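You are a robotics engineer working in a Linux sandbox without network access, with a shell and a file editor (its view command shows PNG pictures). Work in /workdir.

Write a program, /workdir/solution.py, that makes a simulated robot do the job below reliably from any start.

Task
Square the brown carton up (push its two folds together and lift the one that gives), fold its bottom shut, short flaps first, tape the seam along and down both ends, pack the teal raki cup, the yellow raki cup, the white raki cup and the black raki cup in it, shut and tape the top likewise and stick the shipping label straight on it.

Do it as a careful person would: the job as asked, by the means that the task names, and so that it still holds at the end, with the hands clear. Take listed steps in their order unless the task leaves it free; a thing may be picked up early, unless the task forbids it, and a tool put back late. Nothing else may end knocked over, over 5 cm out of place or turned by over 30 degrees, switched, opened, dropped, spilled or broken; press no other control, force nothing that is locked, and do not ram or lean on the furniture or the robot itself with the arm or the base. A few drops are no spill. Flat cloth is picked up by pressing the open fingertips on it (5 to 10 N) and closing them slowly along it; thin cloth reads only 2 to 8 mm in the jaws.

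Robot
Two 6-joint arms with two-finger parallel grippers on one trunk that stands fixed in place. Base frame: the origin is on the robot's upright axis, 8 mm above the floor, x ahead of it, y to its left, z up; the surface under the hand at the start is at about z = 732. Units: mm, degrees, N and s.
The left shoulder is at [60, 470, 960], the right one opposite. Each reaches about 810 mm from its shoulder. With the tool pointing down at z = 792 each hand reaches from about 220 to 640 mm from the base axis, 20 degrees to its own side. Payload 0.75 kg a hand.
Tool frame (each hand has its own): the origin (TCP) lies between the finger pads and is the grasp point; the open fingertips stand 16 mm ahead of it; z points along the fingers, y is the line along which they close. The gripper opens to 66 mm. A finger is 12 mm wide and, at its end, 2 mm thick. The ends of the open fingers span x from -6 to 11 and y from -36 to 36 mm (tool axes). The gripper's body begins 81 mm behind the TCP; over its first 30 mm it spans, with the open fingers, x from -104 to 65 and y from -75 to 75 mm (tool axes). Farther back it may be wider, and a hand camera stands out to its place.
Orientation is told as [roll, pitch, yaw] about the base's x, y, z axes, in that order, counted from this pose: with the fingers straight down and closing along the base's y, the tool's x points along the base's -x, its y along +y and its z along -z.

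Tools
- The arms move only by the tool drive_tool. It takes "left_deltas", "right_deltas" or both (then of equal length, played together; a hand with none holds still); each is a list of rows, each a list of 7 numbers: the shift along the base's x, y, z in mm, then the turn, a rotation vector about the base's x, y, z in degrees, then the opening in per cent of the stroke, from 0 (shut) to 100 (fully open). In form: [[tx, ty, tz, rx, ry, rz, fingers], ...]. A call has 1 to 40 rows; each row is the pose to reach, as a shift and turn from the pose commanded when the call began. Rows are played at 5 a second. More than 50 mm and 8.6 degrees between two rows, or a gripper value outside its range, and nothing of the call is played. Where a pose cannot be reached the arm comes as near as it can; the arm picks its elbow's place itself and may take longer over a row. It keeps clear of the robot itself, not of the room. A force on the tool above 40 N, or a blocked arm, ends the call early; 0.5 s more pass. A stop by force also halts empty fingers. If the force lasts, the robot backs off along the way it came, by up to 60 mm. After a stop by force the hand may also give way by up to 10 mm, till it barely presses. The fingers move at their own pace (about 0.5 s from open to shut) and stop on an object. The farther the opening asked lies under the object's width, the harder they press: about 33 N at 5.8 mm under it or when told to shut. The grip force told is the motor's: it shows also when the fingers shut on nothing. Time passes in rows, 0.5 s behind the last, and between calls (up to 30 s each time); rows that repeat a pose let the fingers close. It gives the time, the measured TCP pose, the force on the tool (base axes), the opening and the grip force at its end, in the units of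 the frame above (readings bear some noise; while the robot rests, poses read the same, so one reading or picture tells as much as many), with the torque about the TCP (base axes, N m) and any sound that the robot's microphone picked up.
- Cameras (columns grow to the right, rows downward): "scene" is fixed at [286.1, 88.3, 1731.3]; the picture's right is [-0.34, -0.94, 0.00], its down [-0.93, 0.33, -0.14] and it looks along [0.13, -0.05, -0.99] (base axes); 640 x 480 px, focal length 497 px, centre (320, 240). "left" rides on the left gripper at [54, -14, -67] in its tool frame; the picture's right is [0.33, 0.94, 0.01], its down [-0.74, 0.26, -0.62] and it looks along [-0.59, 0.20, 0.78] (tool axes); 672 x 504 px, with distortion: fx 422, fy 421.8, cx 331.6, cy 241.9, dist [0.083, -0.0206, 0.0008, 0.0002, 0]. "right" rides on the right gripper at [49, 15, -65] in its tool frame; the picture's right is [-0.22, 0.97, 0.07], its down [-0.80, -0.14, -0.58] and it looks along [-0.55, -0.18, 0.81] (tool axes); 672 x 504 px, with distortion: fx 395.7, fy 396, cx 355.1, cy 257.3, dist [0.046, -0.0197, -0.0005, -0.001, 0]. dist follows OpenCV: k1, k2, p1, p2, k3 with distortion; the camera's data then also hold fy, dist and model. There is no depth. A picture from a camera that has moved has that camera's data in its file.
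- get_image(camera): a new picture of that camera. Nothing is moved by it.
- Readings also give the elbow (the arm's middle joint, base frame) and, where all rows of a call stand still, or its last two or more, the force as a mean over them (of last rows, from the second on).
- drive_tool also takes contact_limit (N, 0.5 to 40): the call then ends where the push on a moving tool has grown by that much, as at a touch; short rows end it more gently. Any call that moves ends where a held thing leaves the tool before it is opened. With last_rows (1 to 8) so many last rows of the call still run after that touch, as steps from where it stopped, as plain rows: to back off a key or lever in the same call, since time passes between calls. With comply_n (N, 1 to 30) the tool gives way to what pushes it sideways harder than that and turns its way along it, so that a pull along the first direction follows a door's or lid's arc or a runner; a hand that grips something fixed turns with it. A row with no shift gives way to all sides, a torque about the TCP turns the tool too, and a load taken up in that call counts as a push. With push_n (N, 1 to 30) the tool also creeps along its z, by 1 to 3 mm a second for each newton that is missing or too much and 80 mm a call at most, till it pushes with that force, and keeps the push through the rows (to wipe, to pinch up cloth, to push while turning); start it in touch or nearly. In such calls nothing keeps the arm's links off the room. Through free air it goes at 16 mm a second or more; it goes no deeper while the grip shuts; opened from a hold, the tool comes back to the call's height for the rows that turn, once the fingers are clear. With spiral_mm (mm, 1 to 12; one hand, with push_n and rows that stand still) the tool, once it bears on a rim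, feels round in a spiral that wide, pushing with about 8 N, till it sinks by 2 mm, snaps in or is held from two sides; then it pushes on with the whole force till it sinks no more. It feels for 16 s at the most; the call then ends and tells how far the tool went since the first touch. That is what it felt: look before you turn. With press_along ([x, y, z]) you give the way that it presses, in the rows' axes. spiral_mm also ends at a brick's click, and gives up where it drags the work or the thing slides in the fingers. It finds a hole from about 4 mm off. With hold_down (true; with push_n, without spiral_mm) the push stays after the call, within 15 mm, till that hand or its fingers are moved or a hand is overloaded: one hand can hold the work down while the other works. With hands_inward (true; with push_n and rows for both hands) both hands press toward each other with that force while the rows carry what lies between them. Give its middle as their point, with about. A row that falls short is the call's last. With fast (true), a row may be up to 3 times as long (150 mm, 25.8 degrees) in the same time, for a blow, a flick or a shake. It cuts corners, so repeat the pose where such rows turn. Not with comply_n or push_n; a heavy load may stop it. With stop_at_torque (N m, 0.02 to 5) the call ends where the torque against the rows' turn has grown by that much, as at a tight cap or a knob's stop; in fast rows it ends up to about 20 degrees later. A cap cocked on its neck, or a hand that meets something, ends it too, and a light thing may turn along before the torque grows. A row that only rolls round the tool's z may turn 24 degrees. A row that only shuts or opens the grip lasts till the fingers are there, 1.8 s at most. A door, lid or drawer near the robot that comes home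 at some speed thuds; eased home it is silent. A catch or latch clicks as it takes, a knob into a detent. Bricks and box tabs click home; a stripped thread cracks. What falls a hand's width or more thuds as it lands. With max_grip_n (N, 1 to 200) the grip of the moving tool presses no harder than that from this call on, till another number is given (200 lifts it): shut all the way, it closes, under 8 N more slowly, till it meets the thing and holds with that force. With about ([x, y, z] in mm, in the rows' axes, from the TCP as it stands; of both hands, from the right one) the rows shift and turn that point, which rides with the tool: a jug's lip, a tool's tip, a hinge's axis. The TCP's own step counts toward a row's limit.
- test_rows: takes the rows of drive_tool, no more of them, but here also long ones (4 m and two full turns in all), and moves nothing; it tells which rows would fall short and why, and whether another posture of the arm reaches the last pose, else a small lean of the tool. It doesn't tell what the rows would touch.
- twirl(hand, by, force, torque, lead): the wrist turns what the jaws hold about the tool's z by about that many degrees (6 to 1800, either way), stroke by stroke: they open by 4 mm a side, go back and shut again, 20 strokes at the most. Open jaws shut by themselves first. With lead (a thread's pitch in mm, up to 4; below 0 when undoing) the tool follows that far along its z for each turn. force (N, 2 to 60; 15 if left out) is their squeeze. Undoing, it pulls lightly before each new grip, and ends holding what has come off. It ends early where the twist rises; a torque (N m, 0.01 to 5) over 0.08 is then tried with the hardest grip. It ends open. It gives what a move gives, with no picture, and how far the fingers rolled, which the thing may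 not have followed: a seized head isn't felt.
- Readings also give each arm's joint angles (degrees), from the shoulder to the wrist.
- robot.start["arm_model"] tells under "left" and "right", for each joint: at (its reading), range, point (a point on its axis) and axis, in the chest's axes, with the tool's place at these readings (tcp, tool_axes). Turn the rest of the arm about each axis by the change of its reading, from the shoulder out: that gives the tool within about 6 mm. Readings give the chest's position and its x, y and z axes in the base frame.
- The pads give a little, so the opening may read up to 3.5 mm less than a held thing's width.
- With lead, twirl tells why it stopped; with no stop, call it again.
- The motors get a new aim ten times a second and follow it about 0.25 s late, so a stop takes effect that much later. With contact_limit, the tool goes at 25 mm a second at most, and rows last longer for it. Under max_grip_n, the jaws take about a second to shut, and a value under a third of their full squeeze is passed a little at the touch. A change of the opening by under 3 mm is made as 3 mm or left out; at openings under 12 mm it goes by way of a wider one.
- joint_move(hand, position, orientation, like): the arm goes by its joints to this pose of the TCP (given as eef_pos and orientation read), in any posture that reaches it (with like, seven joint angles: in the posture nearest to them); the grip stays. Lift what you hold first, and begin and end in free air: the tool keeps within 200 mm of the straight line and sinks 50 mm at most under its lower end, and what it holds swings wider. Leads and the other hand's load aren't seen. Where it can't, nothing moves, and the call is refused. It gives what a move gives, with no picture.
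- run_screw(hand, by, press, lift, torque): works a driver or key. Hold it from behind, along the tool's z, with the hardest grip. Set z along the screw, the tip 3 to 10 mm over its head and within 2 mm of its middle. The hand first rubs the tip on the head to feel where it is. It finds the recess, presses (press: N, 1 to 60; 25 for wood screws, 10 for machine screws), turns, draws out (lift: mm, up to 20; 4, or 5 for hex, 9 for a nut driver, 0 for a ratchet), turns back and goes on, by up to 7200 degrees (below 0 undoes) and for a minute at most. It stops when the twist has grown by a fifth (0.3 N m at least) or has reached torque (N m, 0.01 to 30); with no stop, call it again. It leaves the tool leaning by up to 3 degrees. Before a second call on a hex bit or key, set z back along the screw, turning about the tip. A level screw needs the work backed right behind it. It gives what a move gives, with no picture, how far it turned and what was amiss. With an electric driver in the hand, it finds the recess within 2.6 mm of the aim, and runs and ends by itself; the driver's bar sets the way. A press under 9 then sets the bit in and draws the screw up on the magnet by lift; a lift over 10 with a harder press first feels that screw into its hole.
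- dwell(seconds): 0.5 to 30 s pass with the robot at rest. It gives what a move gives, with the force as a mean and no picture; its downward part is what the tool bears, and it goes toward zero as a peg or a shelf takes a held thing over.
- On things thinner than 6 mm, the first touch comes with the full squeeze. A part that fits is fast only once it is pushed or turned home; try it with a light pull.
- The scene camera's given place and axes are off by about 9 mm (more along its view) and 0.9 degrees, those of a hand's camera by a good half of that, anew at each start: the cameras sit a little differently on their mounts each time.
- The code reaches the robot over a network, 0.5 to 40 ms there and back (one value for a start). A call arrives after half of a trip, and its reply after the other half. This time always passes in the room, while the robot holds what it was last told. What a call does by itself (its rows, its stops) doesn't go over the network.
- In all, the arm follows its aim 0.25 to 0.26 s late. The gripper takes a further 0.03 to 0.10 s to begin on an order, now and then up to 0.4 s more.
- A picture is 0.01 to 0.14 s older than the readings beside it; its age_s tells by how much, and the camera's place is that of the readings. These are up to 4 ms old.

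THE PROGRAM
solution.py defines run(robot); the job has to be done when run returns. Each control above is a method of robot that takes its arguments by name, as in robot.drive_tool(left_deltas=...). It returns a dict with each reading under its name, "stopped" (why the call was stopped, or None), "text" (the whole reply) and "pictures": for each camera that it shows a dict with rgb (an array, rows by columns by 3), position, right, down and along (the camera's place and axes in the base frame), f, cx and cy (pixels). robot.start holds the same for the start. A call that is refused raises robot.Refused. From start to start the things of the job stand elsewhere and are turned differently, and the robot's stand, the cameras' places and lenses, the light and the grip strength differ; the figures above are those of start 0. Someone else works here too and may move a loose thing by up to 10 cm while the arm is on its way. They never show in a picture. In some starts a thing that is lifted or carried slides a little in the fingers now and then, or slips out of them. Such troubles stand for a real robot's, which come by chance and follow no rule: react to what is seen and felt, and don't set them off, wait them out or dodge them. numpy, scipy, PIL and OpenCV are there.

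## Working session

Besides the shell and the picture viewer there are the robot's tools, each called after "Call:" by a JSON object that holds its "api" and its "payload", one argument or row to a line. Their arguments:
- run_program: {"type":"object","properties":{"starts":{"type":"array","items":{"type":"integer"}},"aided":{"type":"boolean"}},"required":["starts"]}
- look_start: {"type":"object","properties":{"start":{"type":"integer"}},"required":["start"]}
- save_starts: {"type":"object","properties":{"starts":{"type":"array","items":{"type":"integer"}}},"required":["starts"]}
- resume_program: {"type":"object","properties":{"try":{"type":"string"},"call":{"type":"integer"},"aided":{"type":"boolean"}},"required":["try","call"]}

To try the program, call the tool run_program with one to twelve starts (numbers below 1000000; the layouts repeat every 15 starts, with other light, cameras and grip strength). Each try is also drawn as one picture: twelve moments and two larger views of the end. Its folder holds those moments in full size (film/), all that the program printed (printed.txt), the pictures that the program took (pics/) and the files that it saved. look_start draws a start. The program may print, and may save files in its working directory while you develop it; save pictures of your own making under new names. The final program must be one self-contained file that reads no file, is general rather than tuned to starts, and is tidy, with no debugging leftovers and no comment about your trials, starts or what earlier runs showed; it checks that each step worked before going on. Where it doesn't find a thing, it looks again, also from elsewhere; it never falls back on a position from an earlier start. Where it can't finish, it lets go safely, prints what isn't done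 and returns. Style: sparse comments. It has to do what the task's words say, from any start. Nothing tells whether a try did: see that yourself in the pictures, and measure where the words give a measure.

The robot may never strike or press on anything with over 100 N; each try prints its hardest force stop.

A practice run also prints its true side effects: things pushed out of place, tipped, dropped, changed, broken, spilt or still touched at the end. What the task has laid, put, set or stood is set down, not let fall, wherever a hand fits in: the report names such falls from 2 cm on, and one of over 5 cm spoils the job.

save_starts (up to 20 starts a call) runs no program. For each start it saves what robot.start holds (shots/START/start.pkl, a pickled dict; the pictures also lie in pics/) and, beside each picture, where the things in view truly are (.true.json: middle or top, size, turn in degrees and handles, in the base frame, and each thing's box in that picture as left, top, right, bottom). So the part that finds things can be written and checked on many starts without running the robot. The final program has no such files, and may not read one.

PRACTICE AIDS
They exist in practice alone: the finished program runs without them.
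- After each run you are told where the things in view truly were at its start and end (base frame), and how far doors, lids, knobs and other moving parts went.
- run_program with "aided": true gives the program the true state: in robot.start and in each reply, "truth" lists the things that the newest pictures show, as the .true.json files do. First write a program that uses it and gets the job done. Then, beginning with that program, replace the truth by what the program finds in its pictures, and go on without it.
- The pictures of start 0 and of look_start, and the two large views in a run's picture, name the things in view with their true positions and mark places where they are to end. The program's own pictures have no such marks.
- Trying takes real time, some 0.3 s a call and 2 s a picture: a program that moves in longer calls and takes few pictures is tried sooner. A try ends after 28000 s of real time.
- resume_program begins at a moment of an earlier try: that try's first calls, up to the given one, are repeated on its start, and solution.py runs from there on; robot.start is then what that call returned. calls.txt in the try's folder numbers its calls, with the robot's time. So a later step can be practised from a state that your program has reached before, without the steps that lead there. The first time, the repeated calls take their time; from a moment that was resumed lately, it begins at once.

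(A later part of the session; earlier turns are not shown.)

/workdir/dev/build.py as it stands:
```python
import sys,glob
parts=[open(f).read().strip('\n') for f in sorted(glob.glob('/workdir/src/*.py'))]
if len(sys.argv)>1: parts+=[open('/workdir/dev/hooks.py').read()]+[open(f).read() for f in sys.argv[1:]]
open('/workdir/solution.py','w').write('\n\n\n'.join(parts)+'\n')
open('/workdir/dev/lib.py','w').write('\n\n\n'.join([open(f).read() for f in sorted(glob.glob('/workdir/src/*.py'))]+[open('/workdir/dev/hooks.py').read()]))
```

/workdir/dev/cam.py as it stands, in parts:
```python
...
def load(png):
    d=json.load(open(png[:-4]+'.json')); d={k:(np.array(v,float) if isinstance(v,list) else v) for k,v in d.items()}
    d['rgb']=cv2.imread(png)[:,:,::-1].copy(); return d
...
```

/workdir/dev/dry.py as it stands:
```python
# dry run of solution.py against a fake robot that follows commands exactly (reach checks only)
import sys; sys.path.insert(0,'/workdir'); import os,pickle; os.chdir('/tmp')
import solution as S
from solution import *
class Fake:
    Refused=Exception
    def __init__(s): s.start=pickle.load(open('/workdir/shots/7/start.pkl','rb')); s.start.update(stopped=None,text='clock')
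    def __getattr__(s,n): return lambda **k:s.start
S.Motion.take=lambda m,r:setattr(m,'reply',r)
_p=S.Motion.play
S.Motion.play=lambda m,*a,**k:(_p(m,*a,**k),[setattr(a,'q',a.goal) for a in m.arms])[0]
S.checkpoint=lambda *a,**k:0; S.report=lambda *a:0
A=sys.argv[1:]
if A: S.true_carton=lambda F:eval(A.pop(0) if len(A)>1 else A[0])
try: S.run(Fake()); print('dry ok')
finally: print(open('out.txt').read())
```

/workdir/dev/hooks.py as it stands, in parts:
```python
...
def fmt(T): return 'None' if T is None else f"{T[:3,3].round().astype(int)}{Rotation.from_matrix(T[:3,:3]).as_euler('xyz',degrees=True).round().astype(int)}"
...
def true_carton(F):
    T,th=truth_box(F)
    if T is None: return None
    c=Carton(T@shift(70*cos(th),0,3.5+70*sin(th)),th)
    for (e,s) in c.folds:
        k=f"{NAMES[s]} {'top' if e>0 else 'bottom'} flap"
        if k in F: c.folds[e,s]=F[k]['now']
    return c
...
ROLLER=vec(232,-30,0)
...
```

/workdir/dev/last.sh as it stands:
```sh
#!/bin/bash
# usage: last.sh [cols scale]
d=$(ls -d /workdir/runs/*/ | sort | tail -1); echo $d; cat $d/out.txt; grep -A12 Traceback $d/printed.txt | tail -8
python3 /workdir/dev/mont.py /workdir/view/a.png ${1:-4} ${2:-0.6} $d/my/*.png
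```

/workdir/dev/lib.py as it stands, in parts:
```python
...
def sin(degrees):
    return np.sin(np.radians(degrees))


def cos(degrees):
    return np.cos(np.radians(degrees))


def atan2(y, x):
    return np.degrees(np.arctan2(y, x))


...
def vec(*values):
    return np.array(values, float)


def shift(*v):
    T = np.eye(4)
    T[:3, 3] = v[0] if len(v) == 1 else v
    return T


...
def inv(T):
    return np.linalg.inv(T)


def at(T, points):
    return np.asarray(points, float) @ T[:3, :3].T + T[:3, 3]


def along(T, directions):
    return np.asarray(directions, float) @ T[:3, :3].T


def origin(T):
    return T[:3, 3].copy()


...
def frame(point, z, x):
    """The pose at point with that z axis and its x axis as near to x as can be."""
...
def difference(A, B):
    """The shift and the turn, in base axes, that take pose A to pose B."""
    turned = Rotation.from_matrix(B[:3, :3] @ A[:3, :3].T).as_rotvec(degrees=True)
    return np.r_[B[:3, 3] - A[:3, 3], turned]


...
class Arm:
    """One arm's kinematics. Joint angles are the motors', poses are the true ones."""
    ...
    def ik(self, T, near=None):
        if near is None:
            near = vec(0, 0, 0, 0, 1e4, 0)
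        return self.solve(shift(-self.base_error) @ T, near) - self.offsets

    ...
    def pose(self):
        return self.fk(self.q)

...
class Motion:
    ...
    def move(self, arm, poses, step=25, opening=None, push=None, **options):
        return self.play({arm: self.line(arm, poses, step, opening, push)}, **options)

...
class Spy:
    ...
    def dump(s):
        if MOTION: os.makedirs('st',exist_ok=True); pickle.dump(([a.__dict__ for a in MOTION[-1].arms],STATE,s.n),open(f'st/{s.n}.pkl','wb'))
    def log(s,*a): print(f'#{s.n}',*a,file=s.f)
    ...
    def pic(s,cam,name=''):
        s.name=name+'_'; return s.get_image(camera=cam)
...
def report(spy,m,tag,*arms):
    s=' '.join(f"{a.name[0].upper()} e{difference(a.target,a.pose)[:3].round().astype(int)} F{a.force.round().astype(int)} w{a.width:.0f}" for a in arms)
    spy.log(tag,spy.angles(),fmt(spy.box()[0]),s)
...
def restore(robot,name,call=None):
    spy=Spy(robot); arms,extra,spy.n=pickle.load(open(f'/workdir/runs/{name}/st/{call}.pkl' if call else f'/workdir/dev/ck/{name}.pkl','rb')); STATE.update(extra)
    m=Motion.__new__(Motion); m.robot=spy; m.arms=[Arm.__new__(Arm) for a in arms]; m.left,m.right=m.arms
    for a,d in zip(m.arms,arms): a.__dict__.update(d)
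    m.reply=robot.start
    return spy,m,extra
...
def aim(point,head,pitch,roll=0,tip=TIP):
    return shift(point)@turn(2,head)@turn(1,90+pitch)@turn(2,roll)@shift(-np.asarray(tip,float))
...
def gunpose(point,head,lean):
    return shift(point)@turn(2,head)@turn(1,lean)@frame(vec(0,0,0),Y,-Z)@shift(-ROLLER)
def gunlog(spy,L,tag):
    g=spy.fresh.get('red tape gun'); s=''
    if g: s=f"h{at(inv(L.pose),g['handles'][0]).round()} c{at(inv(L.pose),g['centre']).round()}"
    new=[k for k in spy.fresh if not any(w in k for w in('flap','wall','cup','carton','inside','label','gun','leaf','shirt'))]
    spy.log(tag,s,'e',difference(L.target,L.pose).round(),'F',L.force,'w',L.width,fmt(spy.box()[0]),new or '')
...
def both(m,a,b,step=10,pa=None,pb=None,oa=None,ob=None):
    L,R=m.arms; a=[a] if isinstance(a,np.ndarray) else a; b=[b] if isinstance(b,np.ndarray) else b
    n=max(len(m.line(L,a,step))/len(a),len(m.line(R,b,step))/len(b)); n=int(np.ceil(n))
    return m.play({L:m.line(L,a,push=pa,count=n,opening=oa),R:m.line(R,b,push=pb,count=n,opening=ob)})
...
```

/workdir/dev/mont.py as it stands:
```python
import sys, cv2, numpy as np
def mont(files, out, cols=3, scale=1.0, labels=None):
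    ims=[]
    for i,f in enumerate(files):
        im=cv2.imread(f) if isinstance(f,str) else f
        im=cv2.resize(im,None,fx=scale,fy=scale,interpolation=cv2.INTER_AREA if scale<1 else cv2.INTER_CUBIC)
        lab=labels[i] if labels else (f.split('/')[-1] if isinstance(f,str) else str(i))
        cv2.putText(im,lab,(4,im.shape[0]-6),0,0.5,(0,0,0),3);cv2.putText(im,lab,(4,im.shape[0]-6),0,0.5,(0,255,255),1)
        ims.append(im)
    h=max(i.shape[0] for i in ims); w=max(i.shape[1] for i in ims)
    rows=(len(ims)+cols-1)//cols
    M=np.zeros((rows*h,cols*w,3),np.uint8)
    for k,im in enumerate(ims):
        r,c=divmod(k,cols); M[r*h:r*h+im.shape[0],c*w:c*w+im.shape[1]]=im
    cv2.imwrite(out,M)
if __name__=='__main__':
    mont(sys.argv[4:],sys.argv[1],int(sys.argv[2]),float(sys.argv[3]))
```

View /workdir/view/a.png

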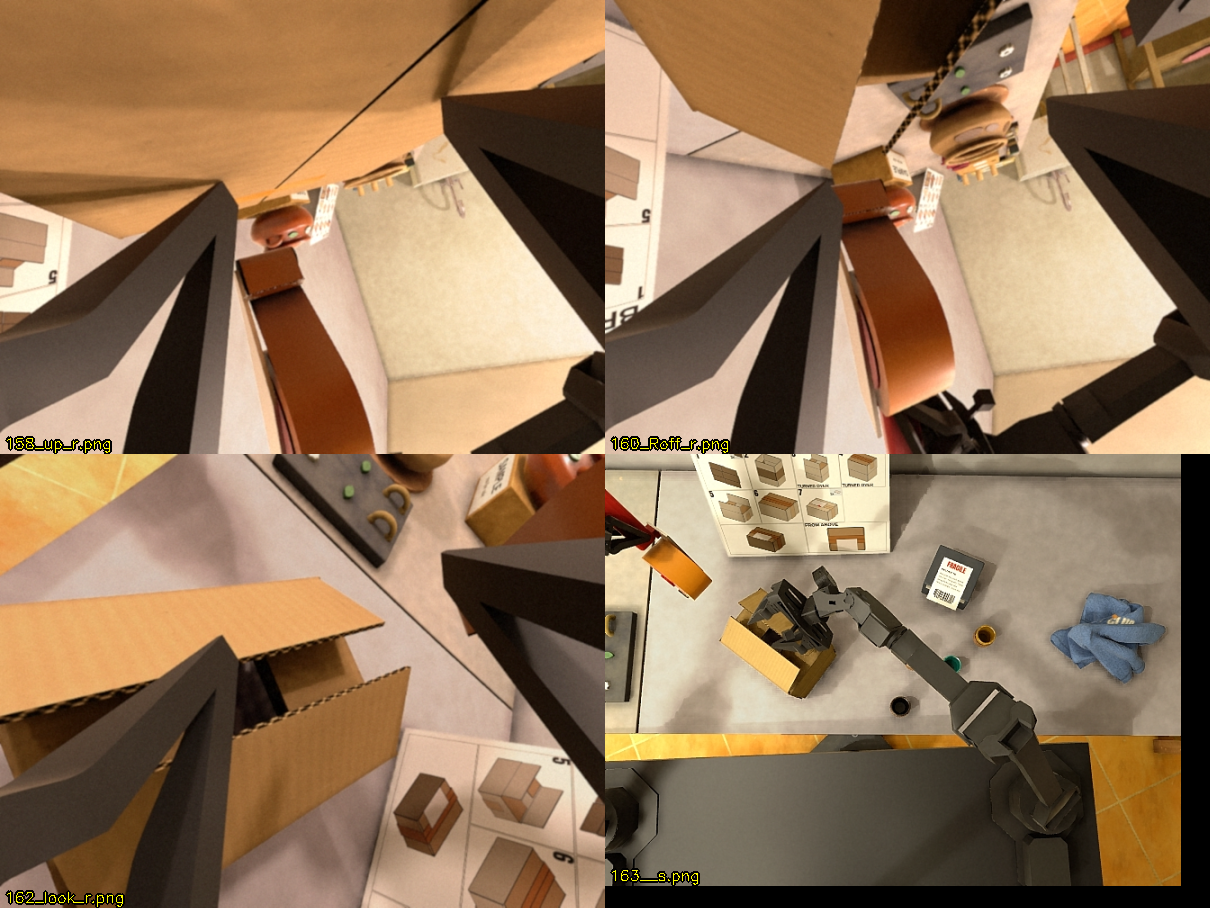

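```bash
cd /workdir
cat > exp/tape6.py <<'E'
def run(robot):
    spy,m,e=restore(robot,'041_start7',137); L,R=m.arms; top,hd,d=e['top'],e['hd'],e['d']; l=np.cross(Z,d)
    grip=frame([47,0,0],[cos(32.5),0,-sin(32.5)],X)
    P=lambda s,z,lean,o=0:gunpose(top+s*d+Z*z+o*l,hd,lean)@grip
    m.move(L,[P(100,50,30,110),P(-140,45,0,110),P(-140,0,-8,0),P(-125,-52,-8)],15); gunlog(spy,L,'start'); spy.log(L.q)
    m.move(L,P(-113,-52,-8),3); gunlog(spy,L,'near')
    for f in range(0,9):
        m.move(L,P(-111.5,-52,-8),3,push=d*f); gunlog(spy,L,f'f{f}')
        if 'rip' in m.reply['text'].split('heard:')[-1][:12]: break
    for z in (-35,-18,0):
        m.move(L,P(-111.5,z,-8),3,push=d*2+4*Z); gunlog(spy,L,f'up{z}')
    for a in (30,60,90):
        m.move(L,P(-98.5-13*cos(a),13*sin(a),-8),3,push=np.interp(a,[0,90],[2,8])*(d*cos(a)-Z*sin(a))+3*(d*sin(a)+Z*cos(a))); gunlog(spy,L,f'corner{a}')
    m.move(L,P(-82,13,-5),3,push=3*d-12*Z); gunlog(spy,L,'top'); report(spy,m,'top',R)
    m.move(R,shift(25*Z+10*d)@R.target,5); report(spy,m,'Rup',R)
    m.move(R,shift(-130*l+60*Z)@R.target,15); report(spy,m,'Roff',R)
    m.move(R,aim(top-58*l+Z*40,hd+70,40),15,opening=0);m.move(R,aim(top-58*l+Z*4,hd+70,40),5,push=[0,0,-8]); report(spy,m,'Rside',R); spy.pic('right','side'); spy.log(R.q)
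    for s,a in ((-70,15),(-40,25),(0,30),(50,35),(92,45)):
        m.move(L,P(s,13,a),4,push=3*d-10*Z); gunlog(spy,L,f's{s}'); spy.pic('right',f's{s}')
    spy.dump()
E
python3 dev/build.py exp/tape6.py && python3 dev/dry.py "Carton(shift(422,94,866.5)@turn(2,-130)@turn(0,-90),90)" | cut -c1-70 | grep -v " e \["
```

```text
#139 [ 71.5  24.7  65.1 -21.4  65.6  34.2]
Traceback (most recent call last):
  File "/workdir/dev/dry.py", line 15, in <module>
    try: S.run(Fake()); print('dry ok')
         ~~~~~^^^^^^^^
  File "/workdir/solution.py", line 533, in run
    m.move(R,aim(top-58*l+Z*40,hd+70,40),15,opening=0);m.move(R,aim(top-58*l+Z*4,hd+70,40),5,push=[0,0,-8]); report(spy,m,'Rside',R); spy.pic('right','side'); spy.log(R.q)
    ~~~~~~^^^^^^^^^^^^^^^^^^^^^^^^^^^^^^^^^^^^^^^^^^^^
  File "/workdir/solution.py", line 283, in move
    return self.play({arm: self.line(arm, poses, step, opening, push)}, **options)
                           ~~~~~~~~~^^^^^^^^^^^^^^^^^^^^^^^^^^^^^^^^^
  File "/workdir/solution.py", line 271, in line
    raise Failed(f"the {arm.name} hand cannot reach {origin(T).round()} {q.round()}")
solution.Failed: the right hand cannot reach [474.  49. 965.] [ 35.  64.  11.  50.  84. -61.]
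```

```bash
cd /workdir && sed -i 's/aim(top-58\*l+Z\*40,hd+70,40)/aim(top-62*l-30*d+Z*40,hd+50,35)/; s/aim(top-58\*l+Z\*4,hd+70,40)/aim(top-62*l-30*d+Z*4,hd+50,35)/' exp/tape6.py && python3 dev/build.py exp/tape6.py && python3 dev/dry.py "Carton(shift(422,94,866.5)@turn(2,-130)@turn(0,-90),90)" | cut -c1-70 | grep -v " e \["
```

```text
dry ok
#139 [ 71.5  24.7  65.1 -21.4  65.6  34.2]
#161 [ 36.8  43.7  64.2  62.7  57.7 -85.2]
```

Call:
{"api": "resume_program", "payload": {
  "try": "041_start7",
  "call": 137,
  "aided": true
}}

```text
start 7: the program ran to its end; ended at 365 s after 34 calls; force stops 0; side effects: pk gun is still touched; picture: runs/043_start7/film.png
truly, at the start (base frame, mm): brown carton middle [472.0, 71.0, 751.0], turned -90.0 degrees; teal raki cup middle [374.0, -305.0, 774.0], turned -58.0 degrees; brown carton inside top [432.0, 71.0, 823.0], turned -90.0 degrees; yellow raki cup middle [446.0, -394.0, 774.0], turned 70.0 degrees; white raki cup middle [393.0, -216.0, 774.0], turned 126.0 degrees; black raki cup middle [278.0, -176.0, 774.0], turned 14.0 degrees; shipping label middle [570.0, -307.0, 825.0], turned -116.0 degrees; brown carton left bottom flap middle [394.0, 96.0, 758.0], turned to 0.0 degrees (shut 90.0, open 0.0); brown carton front bottom flap middle [390.0, 70.0, 751.0], turned to 0.0 degrees (shut 90.0, open 0.0); brown carton back bottom flap middle [391.0, -69.0, 760.0], turned to 0.0 degrees (shut 90.0, open 0.0); brown carton left wall middle [472.0, 96.0, 758.0], turned to 2.0 degrees (shut 90.0, open 0.0); brown carton back wall middle [473.0, -69.0, 760.0], turned to 178.0 degrees (shut 90.0, open 0.0); label feeder middle [594.0, -319.0, 787.0], turned -116.0 degrees; brown carton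 right wall middle [473.0, -94.0, 754.0], turned to 2.0 degrees (shut 90.0, open 0.0); brown carton left top flap middle [549.0, 97.0, 758.0], turned to 0.0 degrees (shut 90.0, open 0.0); brown carton front top flap middle [553.0, 71.0, 751.0], turned to 0.0 degrees (shut 90.0, open 0.0)
truly, at the end (base frame, mm): brown carton middle [598.0, 260.0, 866.0], turned -178.0 degrees; yellow raki cup middle [446.0, -394.0, 774.0], turned 70.0 degrees; white raki cup middle [393.0, -216.0, 774.0], turned 126.0 degrees; black raki cup middle [278.0, -176.0, 774.0], turned 14.0 degrees; shipping label middle [570.0, -307.0, 825.0], turned -116.0 degrees; red tape gun middle [523.0, 228.0, 1044.0], turned -138.0 degrees; brown carton front bottom flap middle [598.0, 233.0, 936.0], turned to 48.4 degrees (shut 90.0, open 0.0); brown carton right bottom flap middle [535.0, 185.0, 909.0], turned to 88.6 degrees (shut 90.0, open 0.0); brown carton right wall middle [500.0, 186.0, 866.0], turned to 87.3 degrees (shut 90.0, open 0.0); brown carton back wall middle [595.0, 116.0, 866.0], turned to 92.7 degrees (shut 90.0, open 0.0); brown carton back bottom flap middle [594.0, 145.0, 934.0], turned to 52.5 degrees (shut 90.0, open 0.0); brown carton left bottom flap middle [658.0, 191.0, 909.0], turned to 88.5 degrees (shut 90.0, open 0.0); brown carton right top flap middle [500.0, 186.0, 789.0], turned to -0.0 degrees (shut 90.0, open 0.0); brown carton back top flap middle [595.0, 116.0, 785.0], turned to -0.9 degrees (shut 90.0, open 0.0); brown carton front top flap middle [598.0, 259.0, 785.0], turned to 0.9 degrees (shut 90.0, open 0.0); leaflet middle [784.0, 42.0, 882.0], turned -91.0 degrees
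truly, parts that move: brown carton left bottom flap turns from 90 (shut) to 0 (open) degrees: 0 at the start, 0 to 89.7 on the way, 88.5 at the end; brown carton front bottom flap turns from 90 (shut) to 0 (open) degrees: 0 at the start, 0 to 90 on the way, 48.4 at the end; brown carton back bottom flap turns from 90 (shut) to 0 (open) degrees: 0 at the start, 0 to 90 on the way, 52.5 at the end; brown carton left wall turns from 90 (shut) to 0 (open) degrees: 2 at the start, 2 to 2 on the way, 2 at the end; brown carton back wall turns from 90 (shut) to 0 (open) degrees: 178 at the start, 87.4 to 178 on the way, 92.7 at the end; brown carton right wall turns from 90 (shut) to 0 (open) degrees: 2 at the start, 2 to 92.6 on the way, 87.3 at the end; brown carton left top flap turns from 90 (shut) to 0 (open) degrees: 0 at the start, 0 to 0 on the way, 0 at the end; brown carton front top flap turns from 90 (shut) to 0 (open) degrees: 0 at the start, 0 to 0.9 on the way, 0.9 at the end
```

```bash
cd /workdir && dev/last.sh 3 0.7
```

```text
/workdir/runs/043_start7/
#139 start h[-25.  -1. -39.] c[ 30. -18.  37.] e [-1. -0.  1.  0.  0. -0.] F [ 0.7 -4.3 -3.7] w 21.8 [366 142 866][ -90    0 -130] 
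#139 [ 71.5  24.6  65.  -21.2  65.7  33.8]
#140 near h[-25.  -1. -39.] c[ 30. -18.  36.] e [-1. -1.  0. -0. -0.  0.] F [ 2.5 -4.6 -3.6] w 21.8 [366 142 866][ -90    0 -130] 
#141 f0 h[-25.  -1. -40.] c[ 30. -18.  36.] e [-2. -2.  0. -0.  0. -0.] F [ 0.2 -4.3 -3.6] w 21.8 [366 142 866][ -90    0 -130] 
#142 f1 h[-26.  -1. -39.] c[ 29. -18.  37.] e [-2. -2.  0. -0.  0. -0.] F [ 0.3 -5.1 -3.5] w 21.8 [366 142 866][ -90    0 -130] 
#143 f2 h[-26.  -0. -39.] c[ 30. -18.  36.] e [-0. -1.  0. -1.  0.  0.] F [-0.8 -5.1 -3. ] w 21.8 [366 142 866][ -90    0 -130] 
#144 f3 h[-25.   0. -39.] c[ 30. -18.  37.] e [ 2.  1.  0. -1.  0.  0.] F [-0.7 -6.2 -3. ] w 21.8 [366 142 866][ -90    0 -130] 
#145 f4 h[-25.   2. -39.] c[ 29. -19.  37.] e [ 6.  3.  0. -1.  1.  1.] F [-1.  -4.8 -4.8] w 22.1 [366 142 866][ -90    0 -130] 
#146 f5 h[-24.   2. -38.] c[ 29. -20.  37.] e [10.  6.  0. -1.  1.  1.] F [-2.2 -5.2 -3.7] w 22.2 [366 142 866][ -90    0 -130] 
#147 f6 h[-25.   2. -39.] c[ 29. -21.  36.] e [14.  8. -0. -1.  1.  2.] F [-2.  -7.6 -4.8] w 22.2 [369 144 866][ -90    0 -130] 
#148 f7 h[-25.   2. -39.] c[ 29. -20.  36.] e [14.  9. -0. -1.  1.  2.] F [-4.1 -6.  -6. ] w 22.2 [369 144 866][ -90    0 -130] 
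#149 f8 h[-24.   3. -39.] c[ 29. -20.  36.] e [14.  9. -0. -1.  1.  2.] F [-3.6 -6.5 -6.7] w 22.2 [369 144 866][ -90    0 -130] 
#150 up-35 h[-24.   1. -38.] c[ 30. -19.  36.] e [ 8.  4.  6. -1.  0.  1.] F [-0.6 -1.4 -7.3] w 21.9 [369 144 866][ -90    0 -130] 
#151 up-18 h[-24.   1. -38.] c[ 30. -19.  36.] e [ 8.  2.  6. -1. -0.  1.] F [-2.3  2.7 -6.1] w 21.9 [369 144 866][ -90    0 -130] 
#152 up0 h[-25.   1. -39.] c[ 30. -19.  37.] e [ 8.  3.  4. -1.  0.  1.] F [-0.5  3.  -7.2] w 21.9 [369 144 866][ -90    0 -130] 
#153 corner30 h[-25.   1. -38.] c[ 31. -19.  37.] e [ 9.  2. -2. -0.  1.  1.] F [-3.5 -0.2 -8.1] w 21.9 [369 144 866][ -90    0 -130] 
#154 corner60 h[-25.   2. -38.] c[ 30. -19.  37.] e [ 7. -0. -6. -0.  1.  1.] F [-1.9 -8.7 -5.6] w 22.1 [369 144 866][ -90    0 -130] 
#155 corner90 h[-24.   1. -38.] c[ 30. -20.  37.] e [  1.  -3. -10.  -0.   1.   1.] F [-1.1 -9.5 -0.5] w 22.1 [369 144 866][ -90    0 -130] 
#156 top h[-24.   3. -38.] c[ 30. -20.  36.] e [-13. -13. -21.   1.   2.  -1.] F [ -1.2 -12.9  -3.6] w 22.2 [369 145 866][ -90    0 -130] 
#156 top wall  92   ?  88 bot LRFB  90  90  90  90 top   ?   0   ?   ? [369 145 866][ -90    0 -130] R e[-1  3  2] F[1 6 9] w66
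#157 Rup wall  91   ?  89 bot LRFB  89  89  74  69 top   ?   0   ?   ? [372 149 866][ -90    0 -130] R e[ 1  0 -8] F[-2  0 -4] w66
#158 Roff wall  90   ?  90 bot LRFB  87  87  52  51 top   ?  -0   ?   ? [435 166 866][ -90    0 -142] R e[ 1 -1 -3] F[-4 -3  0] w66
#160 Rside wall  90   ?  90 bot LRFB  90  90  52  90 top   ?  -0   ?   ? [435 166 866][ -90    0 -142] R e[-1  1  2] F[2 0 8] w0
#161 [ 37.   43.4  64.4  62.5  57.3 -85.1]
#162 s-70 h[-24.  -0. -36.] c[ 30. -18.  40.] e [  7.   5. -19.   2.   2.   1.] F [ 1.8 -4.1 -3.9] w 21.8 [435 166 866][ -90    0 -142] 
#164 s-40 h[-24.  -1. -36.] c[ 29. -19.  40.] e [  3.   4. -16.   2.   2.   1.] F [-1.7 -1.8 -3.9] w 21.8 [464 178 866][ -90    0 -148] 
#166 s0 h[-25.  -1. -35.] c[ 30. -19.  40.] e [  9.  14. -15.   2.   1.   2.] F [-2.5  1.1 -6. ] w 21.8 [521 205 866][ -90    0 -160] 
#168 s50 h[-25.  -1. -35.] c[ 30. -18.  40.] e [  7.  15. -15.   2.   1.   1.] F [-2.6 -0.3 -5.4] w 21.8 [562 239 866][ -90    0 -167] 
#170 s92 h[-25.  -2. -34.] c[ 30. -19.  40.] e [  4.  13. -13.   1.   1.   1.] F [-5.3 -0.6 -4.1] w 21.8 [598 262 866][ -90    0 -179] 
```

View /workdir/view/a.png

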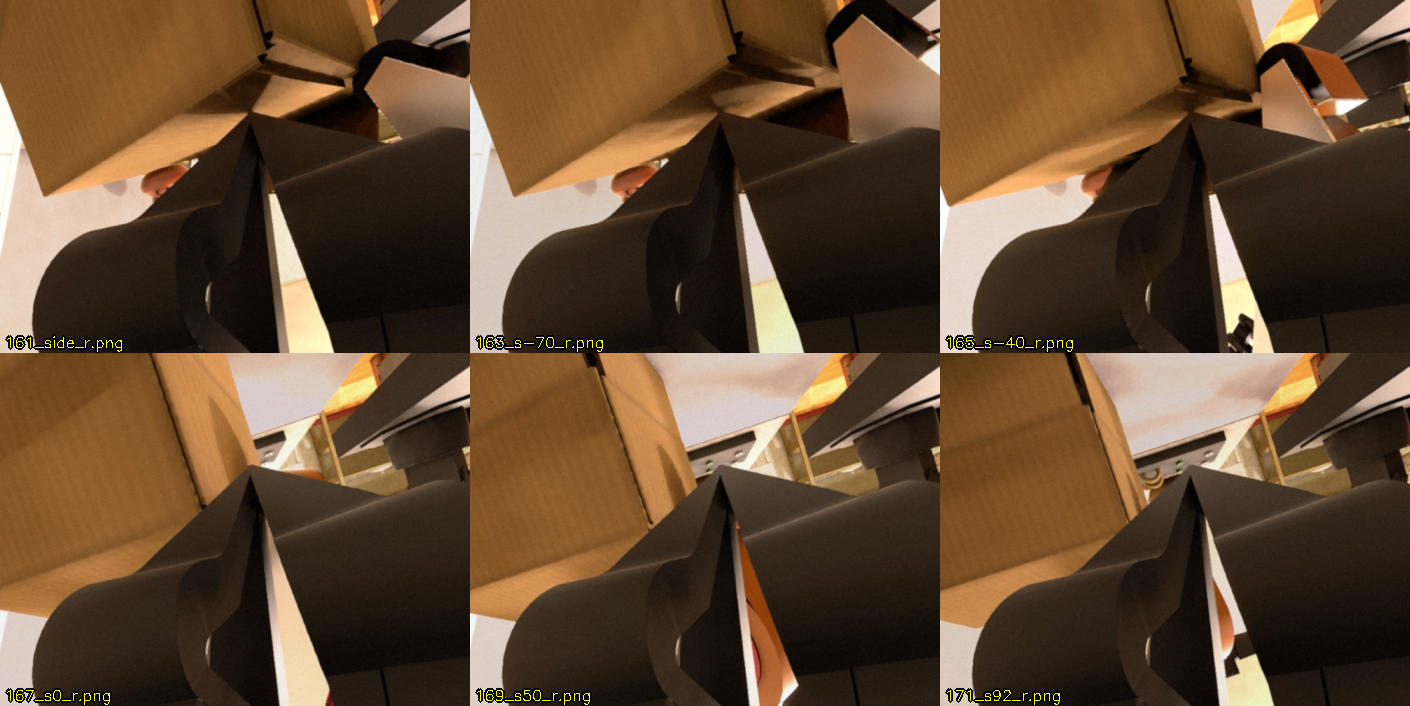

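```bash
cd /workdir && ls runs/043_start7/film runs/043_start7/pics | head -40; cat runs/043_start7/calls.txt | sed -n 138,160p | cut -c1-100
```

```text
runs/043_start7/film:
00_276s.png
01_276s.png
02_293s.png
03_293s.png
04_315s.png
05_315s.png
06_332s.png
07_332s.png
08_353s.png
09_353s.png
10_365s.png
11_365s.png

runs/043_start7/pics:
209_right.json
209_right.png
211_right.json
211_right.png
214_right.json
214_right.png
216_right.json
216_right.png
218_right.json
218_right.png
220_right.json
220_right.png
138 314.9 s drive_tool
139 316.3 s drive_tool
140 317.8 s drive_tool
141 318.6 s drive_tool
142 319.3 s drive_tool
143 320.1 s drive_tool
144 320.8 s drive_tool
145 321.6 s drive_tool
146 322.3 s drive_tool
147 323.0 s drive_tool
148 323.8 s drive_tool
149 324.5 s drive_tool
150 326.3 s drive_tool
151 328.2 s drive_tool
152 330.2 s drive_tool
153 331.3 s drive_tool
154 332.4 s drive_tool
155 333.6 s drive_tool
156 335.9 s drive_tool
157 337.7 s drive_tool
158 340.2 s drive_tool
159 342.2 s drive_tool
160 344.3 s drive_tool
```

View /workdir/runs/043_start7/film.png

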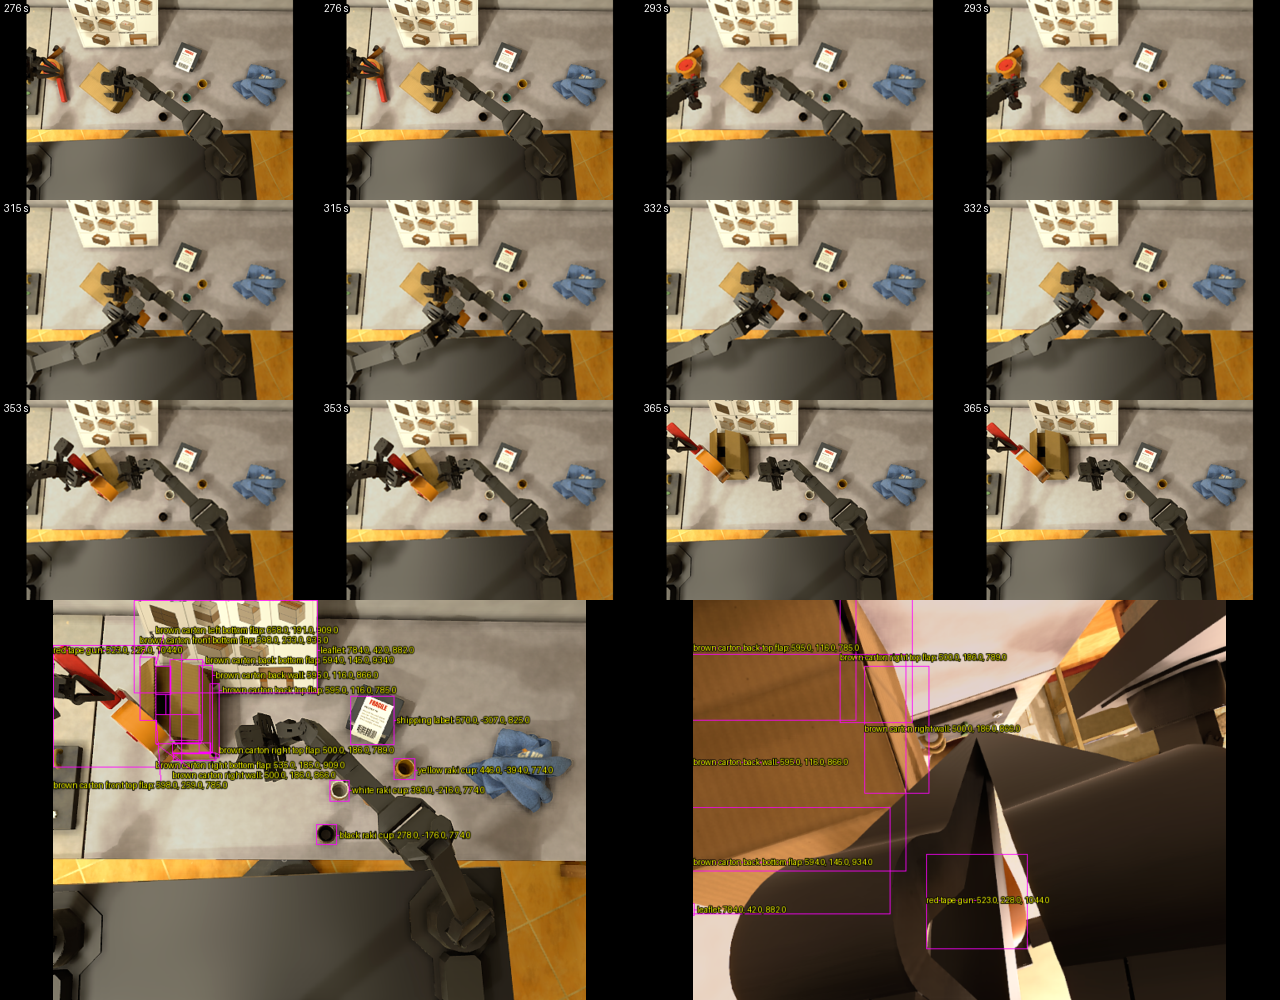

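```bash
cd /workdir && cat >> dev/hooks.py <<'E'
def true_grip(spy,L):
    g=spy.fresh['red tape gun']; h=at(inv(L.pose),g['handles'][0]); c=at(inv(L.pose),g['centre'])
    T=shift(h); T[:3,:3]=Rotation.align_vectors([c-h,np.cross(c-h,-Y)],[[92.7,17.6,0],Z],weights=[np.inf,1])[0].as_matrix(); return inv(T)
def heard(m):
    return ' '.join(l[7:] for l in m.reply['text'].split('\n') if l.startswith('heard:'))
def rollerlog(spy,L,tag):
    c=true_carton(spy.fresh); G=L.pose@inv(true_grip(spy,L)); p=at(inv(c.pose),at(G,ROLLER)); x=along(inv(c.pose),G[:3,0]); e=np.sign(c.pose[2,1]); s=-np.sign(c.pose[0,0]+c.pose[1,0])
    spy.log(tag,f'roller s{-s*p[0]:.1f} h{e*p[1]-47.5:.1f} w{p[2]:.1f} lean{atan2(s*x[0],-e*x[1]):.0f}','e',difference(L.target,L.pose)[:3].round(),'F',L.force.round(),'w',L.width,fmt(c.pose))
E
cat > exp/tape7.py <<'E'
def run(robot):
    spy,m,e=restore(robot,'041_start7',137); L,R=m.arms; top,hd,d=e['top'],e['hd'],e['d']; l=np.cross(Z,d)
    grip=true_grip(spy,L); spy.log(fmt(grip))
    P=lambda s,z,lean,o=0:gunpose(top+s*d+Z*z+o*l,hd,lean)@grip
    def wr(F,s,z,lean): return np.r_[F,np.cross(top+s*d+Z*z-origin(P(s,z,lean)),F)]
    def probe(s,z,lean,n,fs):
        nonlocal grip
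        m.move(L,shift(n*12)@P(s,z,lean),10); grip=true_grip(spy,L); m.move(L,shift(n*4)@P(s,z,lean),3); rollerlog(spy,L,f'lean{lean} near')
        for f in fs:
            m.move(L,P(s,z,lean),2,push=wr(-n*f,s,z,lean)); rollerlog(spy,L,f'f{f}')
            if heard(m): return True
    for lean,s in ((78,90),(60,80),(30,70)):
        probe(s,13,lean,Z,range(0,9))
        m.move(L,P(s+10,60,50),6); m.move(L,P(s+20,70,15),6); rollerlog(spy,L,'cut')
    m.move(L,[P(140,40,60)]); probe(111.5,-50,65,d,range(0,9))
    spy.pic('right'); spy.dump()
E
python3 dev/build.py exp/tape7.py; python3 dev/mont.py view/b.png 3 0.8 runs/028_start7/my/*.png
```

```text
(no output)
```

Call:
{"api": "resume_program", "payload": {
  "try": "041_start7",
  "call": 137,
  "aided": true
}}

```text
start 7: the program ran to its end; ended at 379 s after 48 calls; force stops 0; side effects: pk carton back bottom is still touched; pk carton front bottom is still touched; pk gun is still touched; picture: runs/044_start7/film.png
truly, at the start (base frame, mm): brown carton middle [472.0, 71.0, 751.0], turned -90.0 degrees; teal raki cup middle [374.0, -305.0, 774.0], turned -58.0 degrees; brown carton inside top [432.0, 71.0, 823.0], turned -90.0 degrees; yellow raki cup middle [446.0, -394.0, 774.0], turned 70.0 degrees; white raki cup middle [393.0, -216.0, 774.0], turned 126.0 degrees; black raki cup middle [278.0, -176.0, 774.0], turned 14.0 degrees; shipping label middle [570.0, -307.0, 825.0], turned -116.0 degrees; brown carton left bottom flap middle [394.0, 96.0, 758.0], turned to 0.0 degrees (shut 90.0, open 0.0); brown carton front bottom flap middle [390.0, 70.0, 751.0], turned to 0.0 degrees (shut 90.0, open 0.0); brown carton back bottom flap middle [391.0, -69.0, 760.0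], turned to 0.0 degrees (shut 90.0, open 0.0); brown carton left wall middle [472.0, 96.0, 758.0], turned to 2.0 degrees (shut 90.0, open 0.0); brown carton back wall middle [473.0, -69.0, 760.0], turned to 178.0 degrees (shut 90.0, open 0.0); label feeder middle [594.0, -319.0, 787.0], turned -116.0 degrees; brown carton right wall middle [473.0, -94.0, 754.0], turned to 2.0 degrees (shut 90.0, open 0.0); brown carton left top flap middle [549.0, 97.0, 758.0], turned to 0.0 degrees (shut 90.0, open 0.0); brown carton front top flap middle [553.0, 71.0, 751.0], turned to 0.0 degrees (shut 90.0, open 0.0)
truly, at the end (base frame, mm): brown carton middle [351.0, 123.0, 866.0], turned -132.0 degrees; teal raki cup middle [374.0, -305.0, 774.0], turned -58.0 degrees; brown carton inside top [405.0, 75.0, 906.0], turned -132.0 degrees; yellow raki cup middle [446.0, -394.0, 774.0], turned 70.0 degrees; white raki cup middle [393.0, -216.0, 774.0], turned 126.0 degrees; black raki cup middle [278.0, -176.0, 774.0], turned 14.0 degrees; shipping label middle [570.0, -307.0, 825.0], turned -116.0 degrees; brown carton back bottom flap middle [436.0, 56.0, 912.0], turned to 90.3 degrees (shut 90.0, open 0.0); brown carton front bottom flap middle [378.0, 99.0, 912.0], turned to 90.3 degrees (shut 90.0, open 0.0); brown carton left bottom flap middle [449.0, 123.0, 908.0], turned to 89.9 degrees (shut 90.0, open 0.0); red tape gun middle [552.0, 235.0, 964.0], turned -133.0 degrees; brown carton right bottom flap middle [365.0, 33.0, 908.0], turned to 89.9 degrees (shut 90.0, open 0.0); brown carton back wall middle [463.0, 33.0, 866.0], turned to 87.4 degrees (shut 90.0, open 0.0); brown carton right wall middle [343.0, 5.0, 866.0], turned to 92.6 degrees (shut 90.0, open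 0.0); brown carton right top flap middle [343.0, 6.0, 789.0], turned to 0.0 degrees (shut 90.0, open 0.0); leaflet middle [780.0, 43.0, 882.0], turned -90.0 degrees
truly, parts that move: brown carton left bottom flap turns from 90 (shut) to 0 (open) degrees: 0 at the start, 0 to 90 on the way, 89.9 at the end; brown carton front bottom flap turns from 90 (shut) to 0 (open) degrees: 0 at the start, 0 to 90.3 on the way, 90.3 at the end; brown carton back bottom flap turns from 90 (shut) to 0 (open) degrees: 0 at the start, 0 to 90.3 on the way, 90.3 at the end; brown carton left wall turns from 90 (shut) to 0 (open) degrees: 2 at the start, 2 to 2 on the way, 2 at the end; brown carton back wall turns from 90 (shut) to 0 (open) degrees: 178 at the start, 87.4 to 178 on the way, 87.4 at the end; brown carton right wall turns from 90 (shut) to 0 (open) degrees: 2 at the start, 2 to 92.6 on the way, 92.6 at the end; brown carton left top flap turns from 90 (shut) to 0 (open) degrees: 0 at the start, 0 to 0 on the way, 0 at the end; brown carton front top flap turns from 90 (shut) to 0 (open) degrees: 0 at the start, 0 to 0 on the way, 0 at the end
```

```bash
cd /workdir && dev/last.sh 3 0.7
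```

```text
/workdir/runs/044_start7/
#137 [46 -1 -2][-180  -54    1]
#139 lean78 near roller s89.2 h17.8 w1.9 lean78 e [-0. -1.  1.] F [-0.  0. -4.] w 21.8 [424  97 866][ -90    0 -130]
#140 f0 roller s89.2 h13.9 w0.2 lean78 e [-1. -1.  1.] F [ 1.  0. -3.] w 21.8 [424  97 866][ -90    0 -130]
#141 f1 roller s88.4 h14.2 w1.9 lean79 e [-1. -0. -0.] F [-2.  0. -2.] w 21.8 [424  97 866][ -90    0 -130]
#142 f2 roller s88.4 h14.2 w1.9 lean79 e [-1. -0. -0.] F [-1.  0. -2.] w 21.8 [424  97 866][ -90    0 -130]
#143 f3 roller s88.4 h14.1 w0.2 lean79 e [-0. -0. -1.] F [ 1. -0. -1.] w 21.8 [424  97 866][ -90    0 -130]
#144 f4 roller s87.6 h14.5 w0.1 lean79 e [ 0. -0. -2.] F [1. 0. 0.] w 21.8 [424  97 866][ -90    0 -130]
#145 >> heard: rip
#145 f5 roller s88.4 h13.5 w0.9 lean79 e [-0.  0. -3.] F [-2.  0.  1.] w 21.8 [424  97 866][ -90    0 -130]
#147 cut roller s109.8 h74.5 w3.5 lean15 e [ 1. -0.  4.] F [ 2. -1. -3.] w 21.8 [424  97 866][ -90    0 -130]
#149 lean60 near roller s79.1 h16.7 w-0.9 lean60 e [-1. -0. -1.] F [ 0.  1. -3.] w 21.8 [424  97 866][ -90    0 -130]
#150 f0 roller s79.4 h15.1 w-2.2 lean60 e [-0. -0.  2.] F [-0.  0. -2.] w 21.8 [424  97 866][ -90    0 -130]
#151 f1 roller s79.0 h15.6 w-0.4 lean60 e [-0. -1.  1.] F [-0.  1. -0.] w 21.8 [424  97 866][ -90    0 -130]
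#152 f2 roller s79.0 h15.6 w-0.4 lean60 e [-0. -1.  1.] F [1. 1. 0.] w 21.8 [424  97 866][ -90    0 -130]
#153 f3 roller s79.0 h15.6 w-0.3 lean60 e [-0. -1.  1.] F [ 0. -1.  1.] w 21.8 [424  97 866][ -90    0 -130]
#154 f4 roller s79.0 h14.6 w-0.3 lean60 e [ 0. -1.  1.] F [0. 1. 2.] w 21.8 [424  97 866][ -90    0 -130]
#155 f5 roller s77.6 h15.4 w-0.3 lean61 e [ 0. -1.  0.] F [2. 0. 2.] w 21.8 [424  97 866][ -90    0 -130]
#156 f6 roller s78.3 h14.5 w-0.1 lean61 e [ 0. -0. -0.] F [1. 1. 3.] w 21.8 [424  97 866][ -90    0 -130]
#157 >> heard: rip
#157 f7 roller s76.6 h14.8 w-2.2 lean61 e [-0. -0. -2.] F [-1.  0.  2.] w 21.8 [424  97 866][ -90    0 -130]
#159 cut roller s98.4 h71.6 w-0.2 lean16 e [-0. -0.  1.] F [ 1. -0. -6.] w 21.8 [424  96 866][ -90    0 -130]
#161 lean30 near roller s67.8 h18.1 w-0.3 lean31 e [-1. -1.  1.] F [ 4. -2. -3.] w 21.8 [424  96 866][ -90    0 -130]
#162 f0 roller s66.3 h15.7 w0.0 lean31 e [-0. -1.  2.] F [ 4. -1. -3.] w 21.8 [424  96 866][ -90    0 -130]
#163 f1 roller s66.7 h15.9 w3.0 lean31 e [-0. -1.  2.] F [ 3. -2. -1.] w 21.8 [424  97 866][ -90    0 -130]
#164 f2 roller s67.1 h15.7 w1.0 lean31 e [-1. -0.  2.] F [ 2. -1. -2.] w 21.8 [424  97 866][ -90    0 -130]
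#165 f3 roller s66.1 h14.9 w1.8 lean31 e [-1. -0.  1.] F [ 2. -0. -1.] w 21.8 [424  97 866][ -90    0 -130]
#166 f4 roller s66.1 h14.9 w1.8 lean31 e [-1. -0.  1.] F [ 2. -0. -0.] w 21.8 [424  97 866][ -90    0 -130]
#167 f5 roller s66.1 h14.9 w2.0 lean31 e [-1. -0.  1.] F [ 2. -1.  2.] w 21.8 [424  97 866][ -90    0 -130]
#168 f6 roller s66.1 h14.9 w2.0 lean31 e [-1. -0.  1.] F [ 2. -0.  0.] w 21.8 [424  97 866][ -90    0 -130]
#169 f7 roller s66.1 h14.9 w2.0 lean31 e [-1. -0.  1.] F [ 1. -1.  2.] w 21.8 [424  97 866][ -90    0 -130]
#170 f8 roller s66.1 h14.9 w2.0 lean31 e [-1. -0.  1.] F [ 2. -1.  3.] w 21.8 [424  97 866][ -90    0 -130]
#172 cut roller s88.8 h70.7 w2.7 lean16 e [0. 0. 1.] F [ 0. -0. -6.] w 21.8 [424  97 866][ -90    0 -130]
#175 lean65 near roller s117.3 h-48.8 w-0.2 lean65 e [1. 2. 1.] F [ 5. -1. -5.] w 21.8 [424  97 866][ -90    0 -130]
#176 f0 roller s114.1 h-50.6 w0.4 lean65 e [1. 1. 1.] F [ 5.  1. -5.] w 21.8 [424  96 866][ -90    0 -130]
#177 f1 roller s113.3 h-49.1 w1.3 lean65 e [0. 1. 2.] F [ 6.  1. -4.] w 21.8 [424  96 866][ -90    0 -130]
#178 f2 roller s113.3 h-51.5 w0.9 lean64 e [ 0. -0.  2.] F [ 6.  2. -5.] w 21.8 [424  96 866][ -90    0 -130]
#179 f3 roller s112.4 h-52.5 w1.6 lean63 e [-1. -2.  2.] F [ 4.  3. -5.] w 21.9 [424  96 866][ -90    0 -130]
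#180 f4 roller s112.6 h-55.9 w1.1 lean62 e [-1. -4.  2.] F [ 3.  4. -5.] w 22.2 [424  96 866][ -90    0 -130]
#181 f5 roller s114.0 h-57.9 w1.7 lean62 e [ -5. -16.   2.] F [ 6.  2. -6.] w 22.2 [416  87 866][ -90    0 -131]
#182 f6 roller s113.9 h-57.8 w2.4 lean62 e [ -6. -17.   2.] F [ 5.  5. -6.] w 22.2 [415  87 866][ -90    0 -131]
#183 f7 roller s113.1 h-56.9 w2.7 lean62 e [-10. -27.   1.] F [ 7.  3. -5.] w 22.2 [408  79 866][ -90    0 -132]
#184 f8 roller s113.1 h-57.0 w3.6 lean62 e [-11. -28.   2.] F [ 4.  2. -5.] w 22.2 [407  78 866][ -90    0 -132]
```

View /workdir/view/b.png

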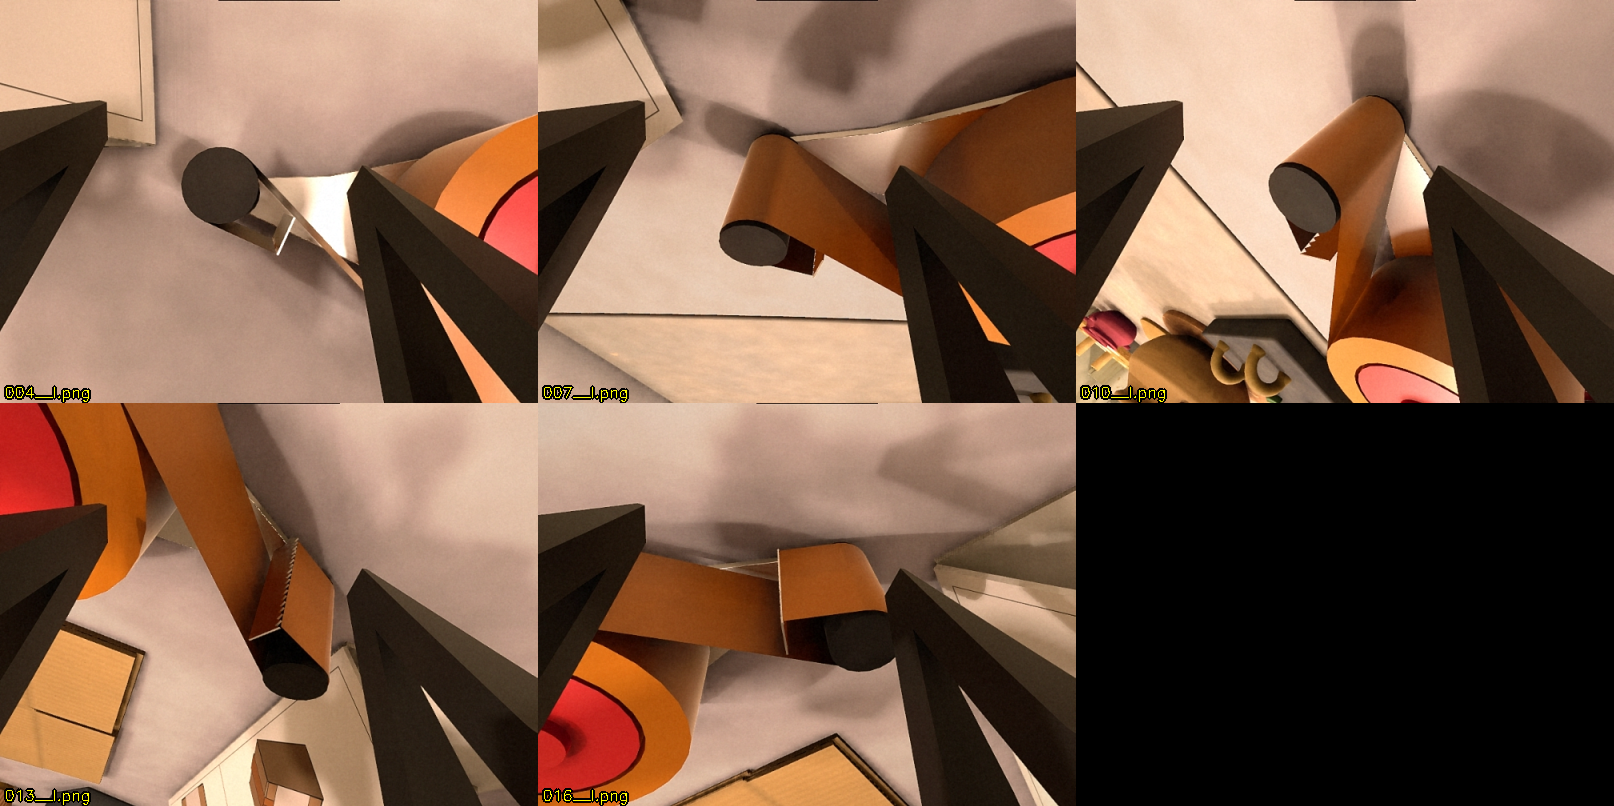

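View /workdir/runs/044_start7/my/185__r.png

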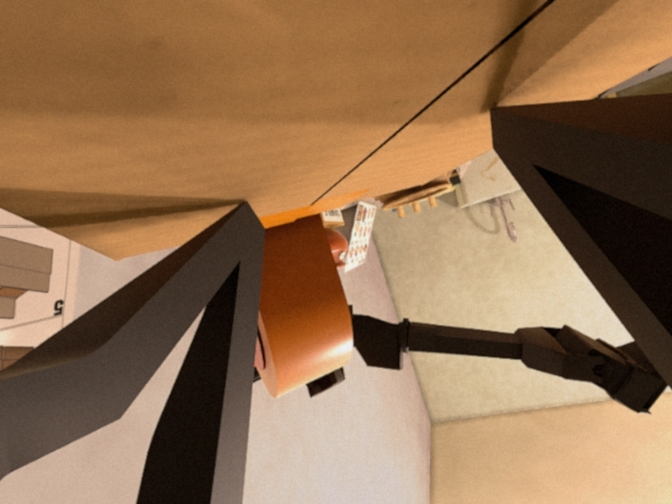

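```bash
cd /workdir
cat > exp/tape8.py <<'E'
def run(robot):
    spy,m,e=restore(robot,'041_start7',137); L,R=m.arms; top,hd,d=e['top'],e['hd'],e['d']; l=np.cross(Z,d)
    grip=true_grip(spy,L); spy.log(fmt(grip),spy.last['left_gripper_force'])
    P=lambda s,z,lean,o=0:gunpose(top+s*d+Z*z+o*l,hd,lean)@grip
    def wr(F,s,z,lean): return np.r_[F,np.cross(top+s*d+Z*z-origin(P(s,z,lean)),F)]
    s,z,lean=112.5,-45,-30
    m.move(L,[P(100,50,30,110),P(-140,45,-10,110),P(-135,0,-25,0),P(-120,z,lean)],15); rollerlog(spy,L,'start'); spy.log(L.q)
    grip=true_grip(spy,L); H=R.target
    for f in (0,2,3,4,5,6,7,8,9,10,11,12):
        both(m,P(-s,z,lean),H,2,wr(d*f,-s,z,lean),-d*f*.6-20*Z); rollerlog(spy,L,f'f{f} {fmt(true_grip(spy,L))}')
        if heard(m): break
    both(m,P(-s,z,lean),H,2,wr(d*2,-s,z,lean),-20*Z); rollerlog(spy,L,f'rel {fmt(true_grip(spy,L))}'); report(spy,m,'R',R)
    spy.pic('left');spy.pic('scene'); spy.dump()
E
python3 dev/build.py exp/tape8.py; python3 - <<'E'
import sys; sys.path.insert(0,'/workdir/dev')
from lib import *
L=Arm('left',_st) if '_st' in dir() else None
import lib
L=Arm('left',lib._st); z=pickle.load(open('/workdir/dev/cal.pkl','rb'))[7,'left']; L.offsets=z[:6]; L.base_error=z[6:9]
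grip=frame([46,-1,-2],[cos(36),0,-sin(36)],X); top=vec(422,94,914); d=vec(cos(50),sin(50),0)
for s,z,a in((-135,0,-25),(-120,-45,-30),(-112,-45,-35)): print(L.ik(gunpose(top+s*d+Z*z,50,a)@grip))
E
```

```text
[ 81.5  44.2  29.4 -37.1  89.3  27.3]
[ 82.4  42.8  43.7 -41.2  82.3  33.9]
[ 83.6  46.6  40.3 -44.7  85.2  32.3]
```

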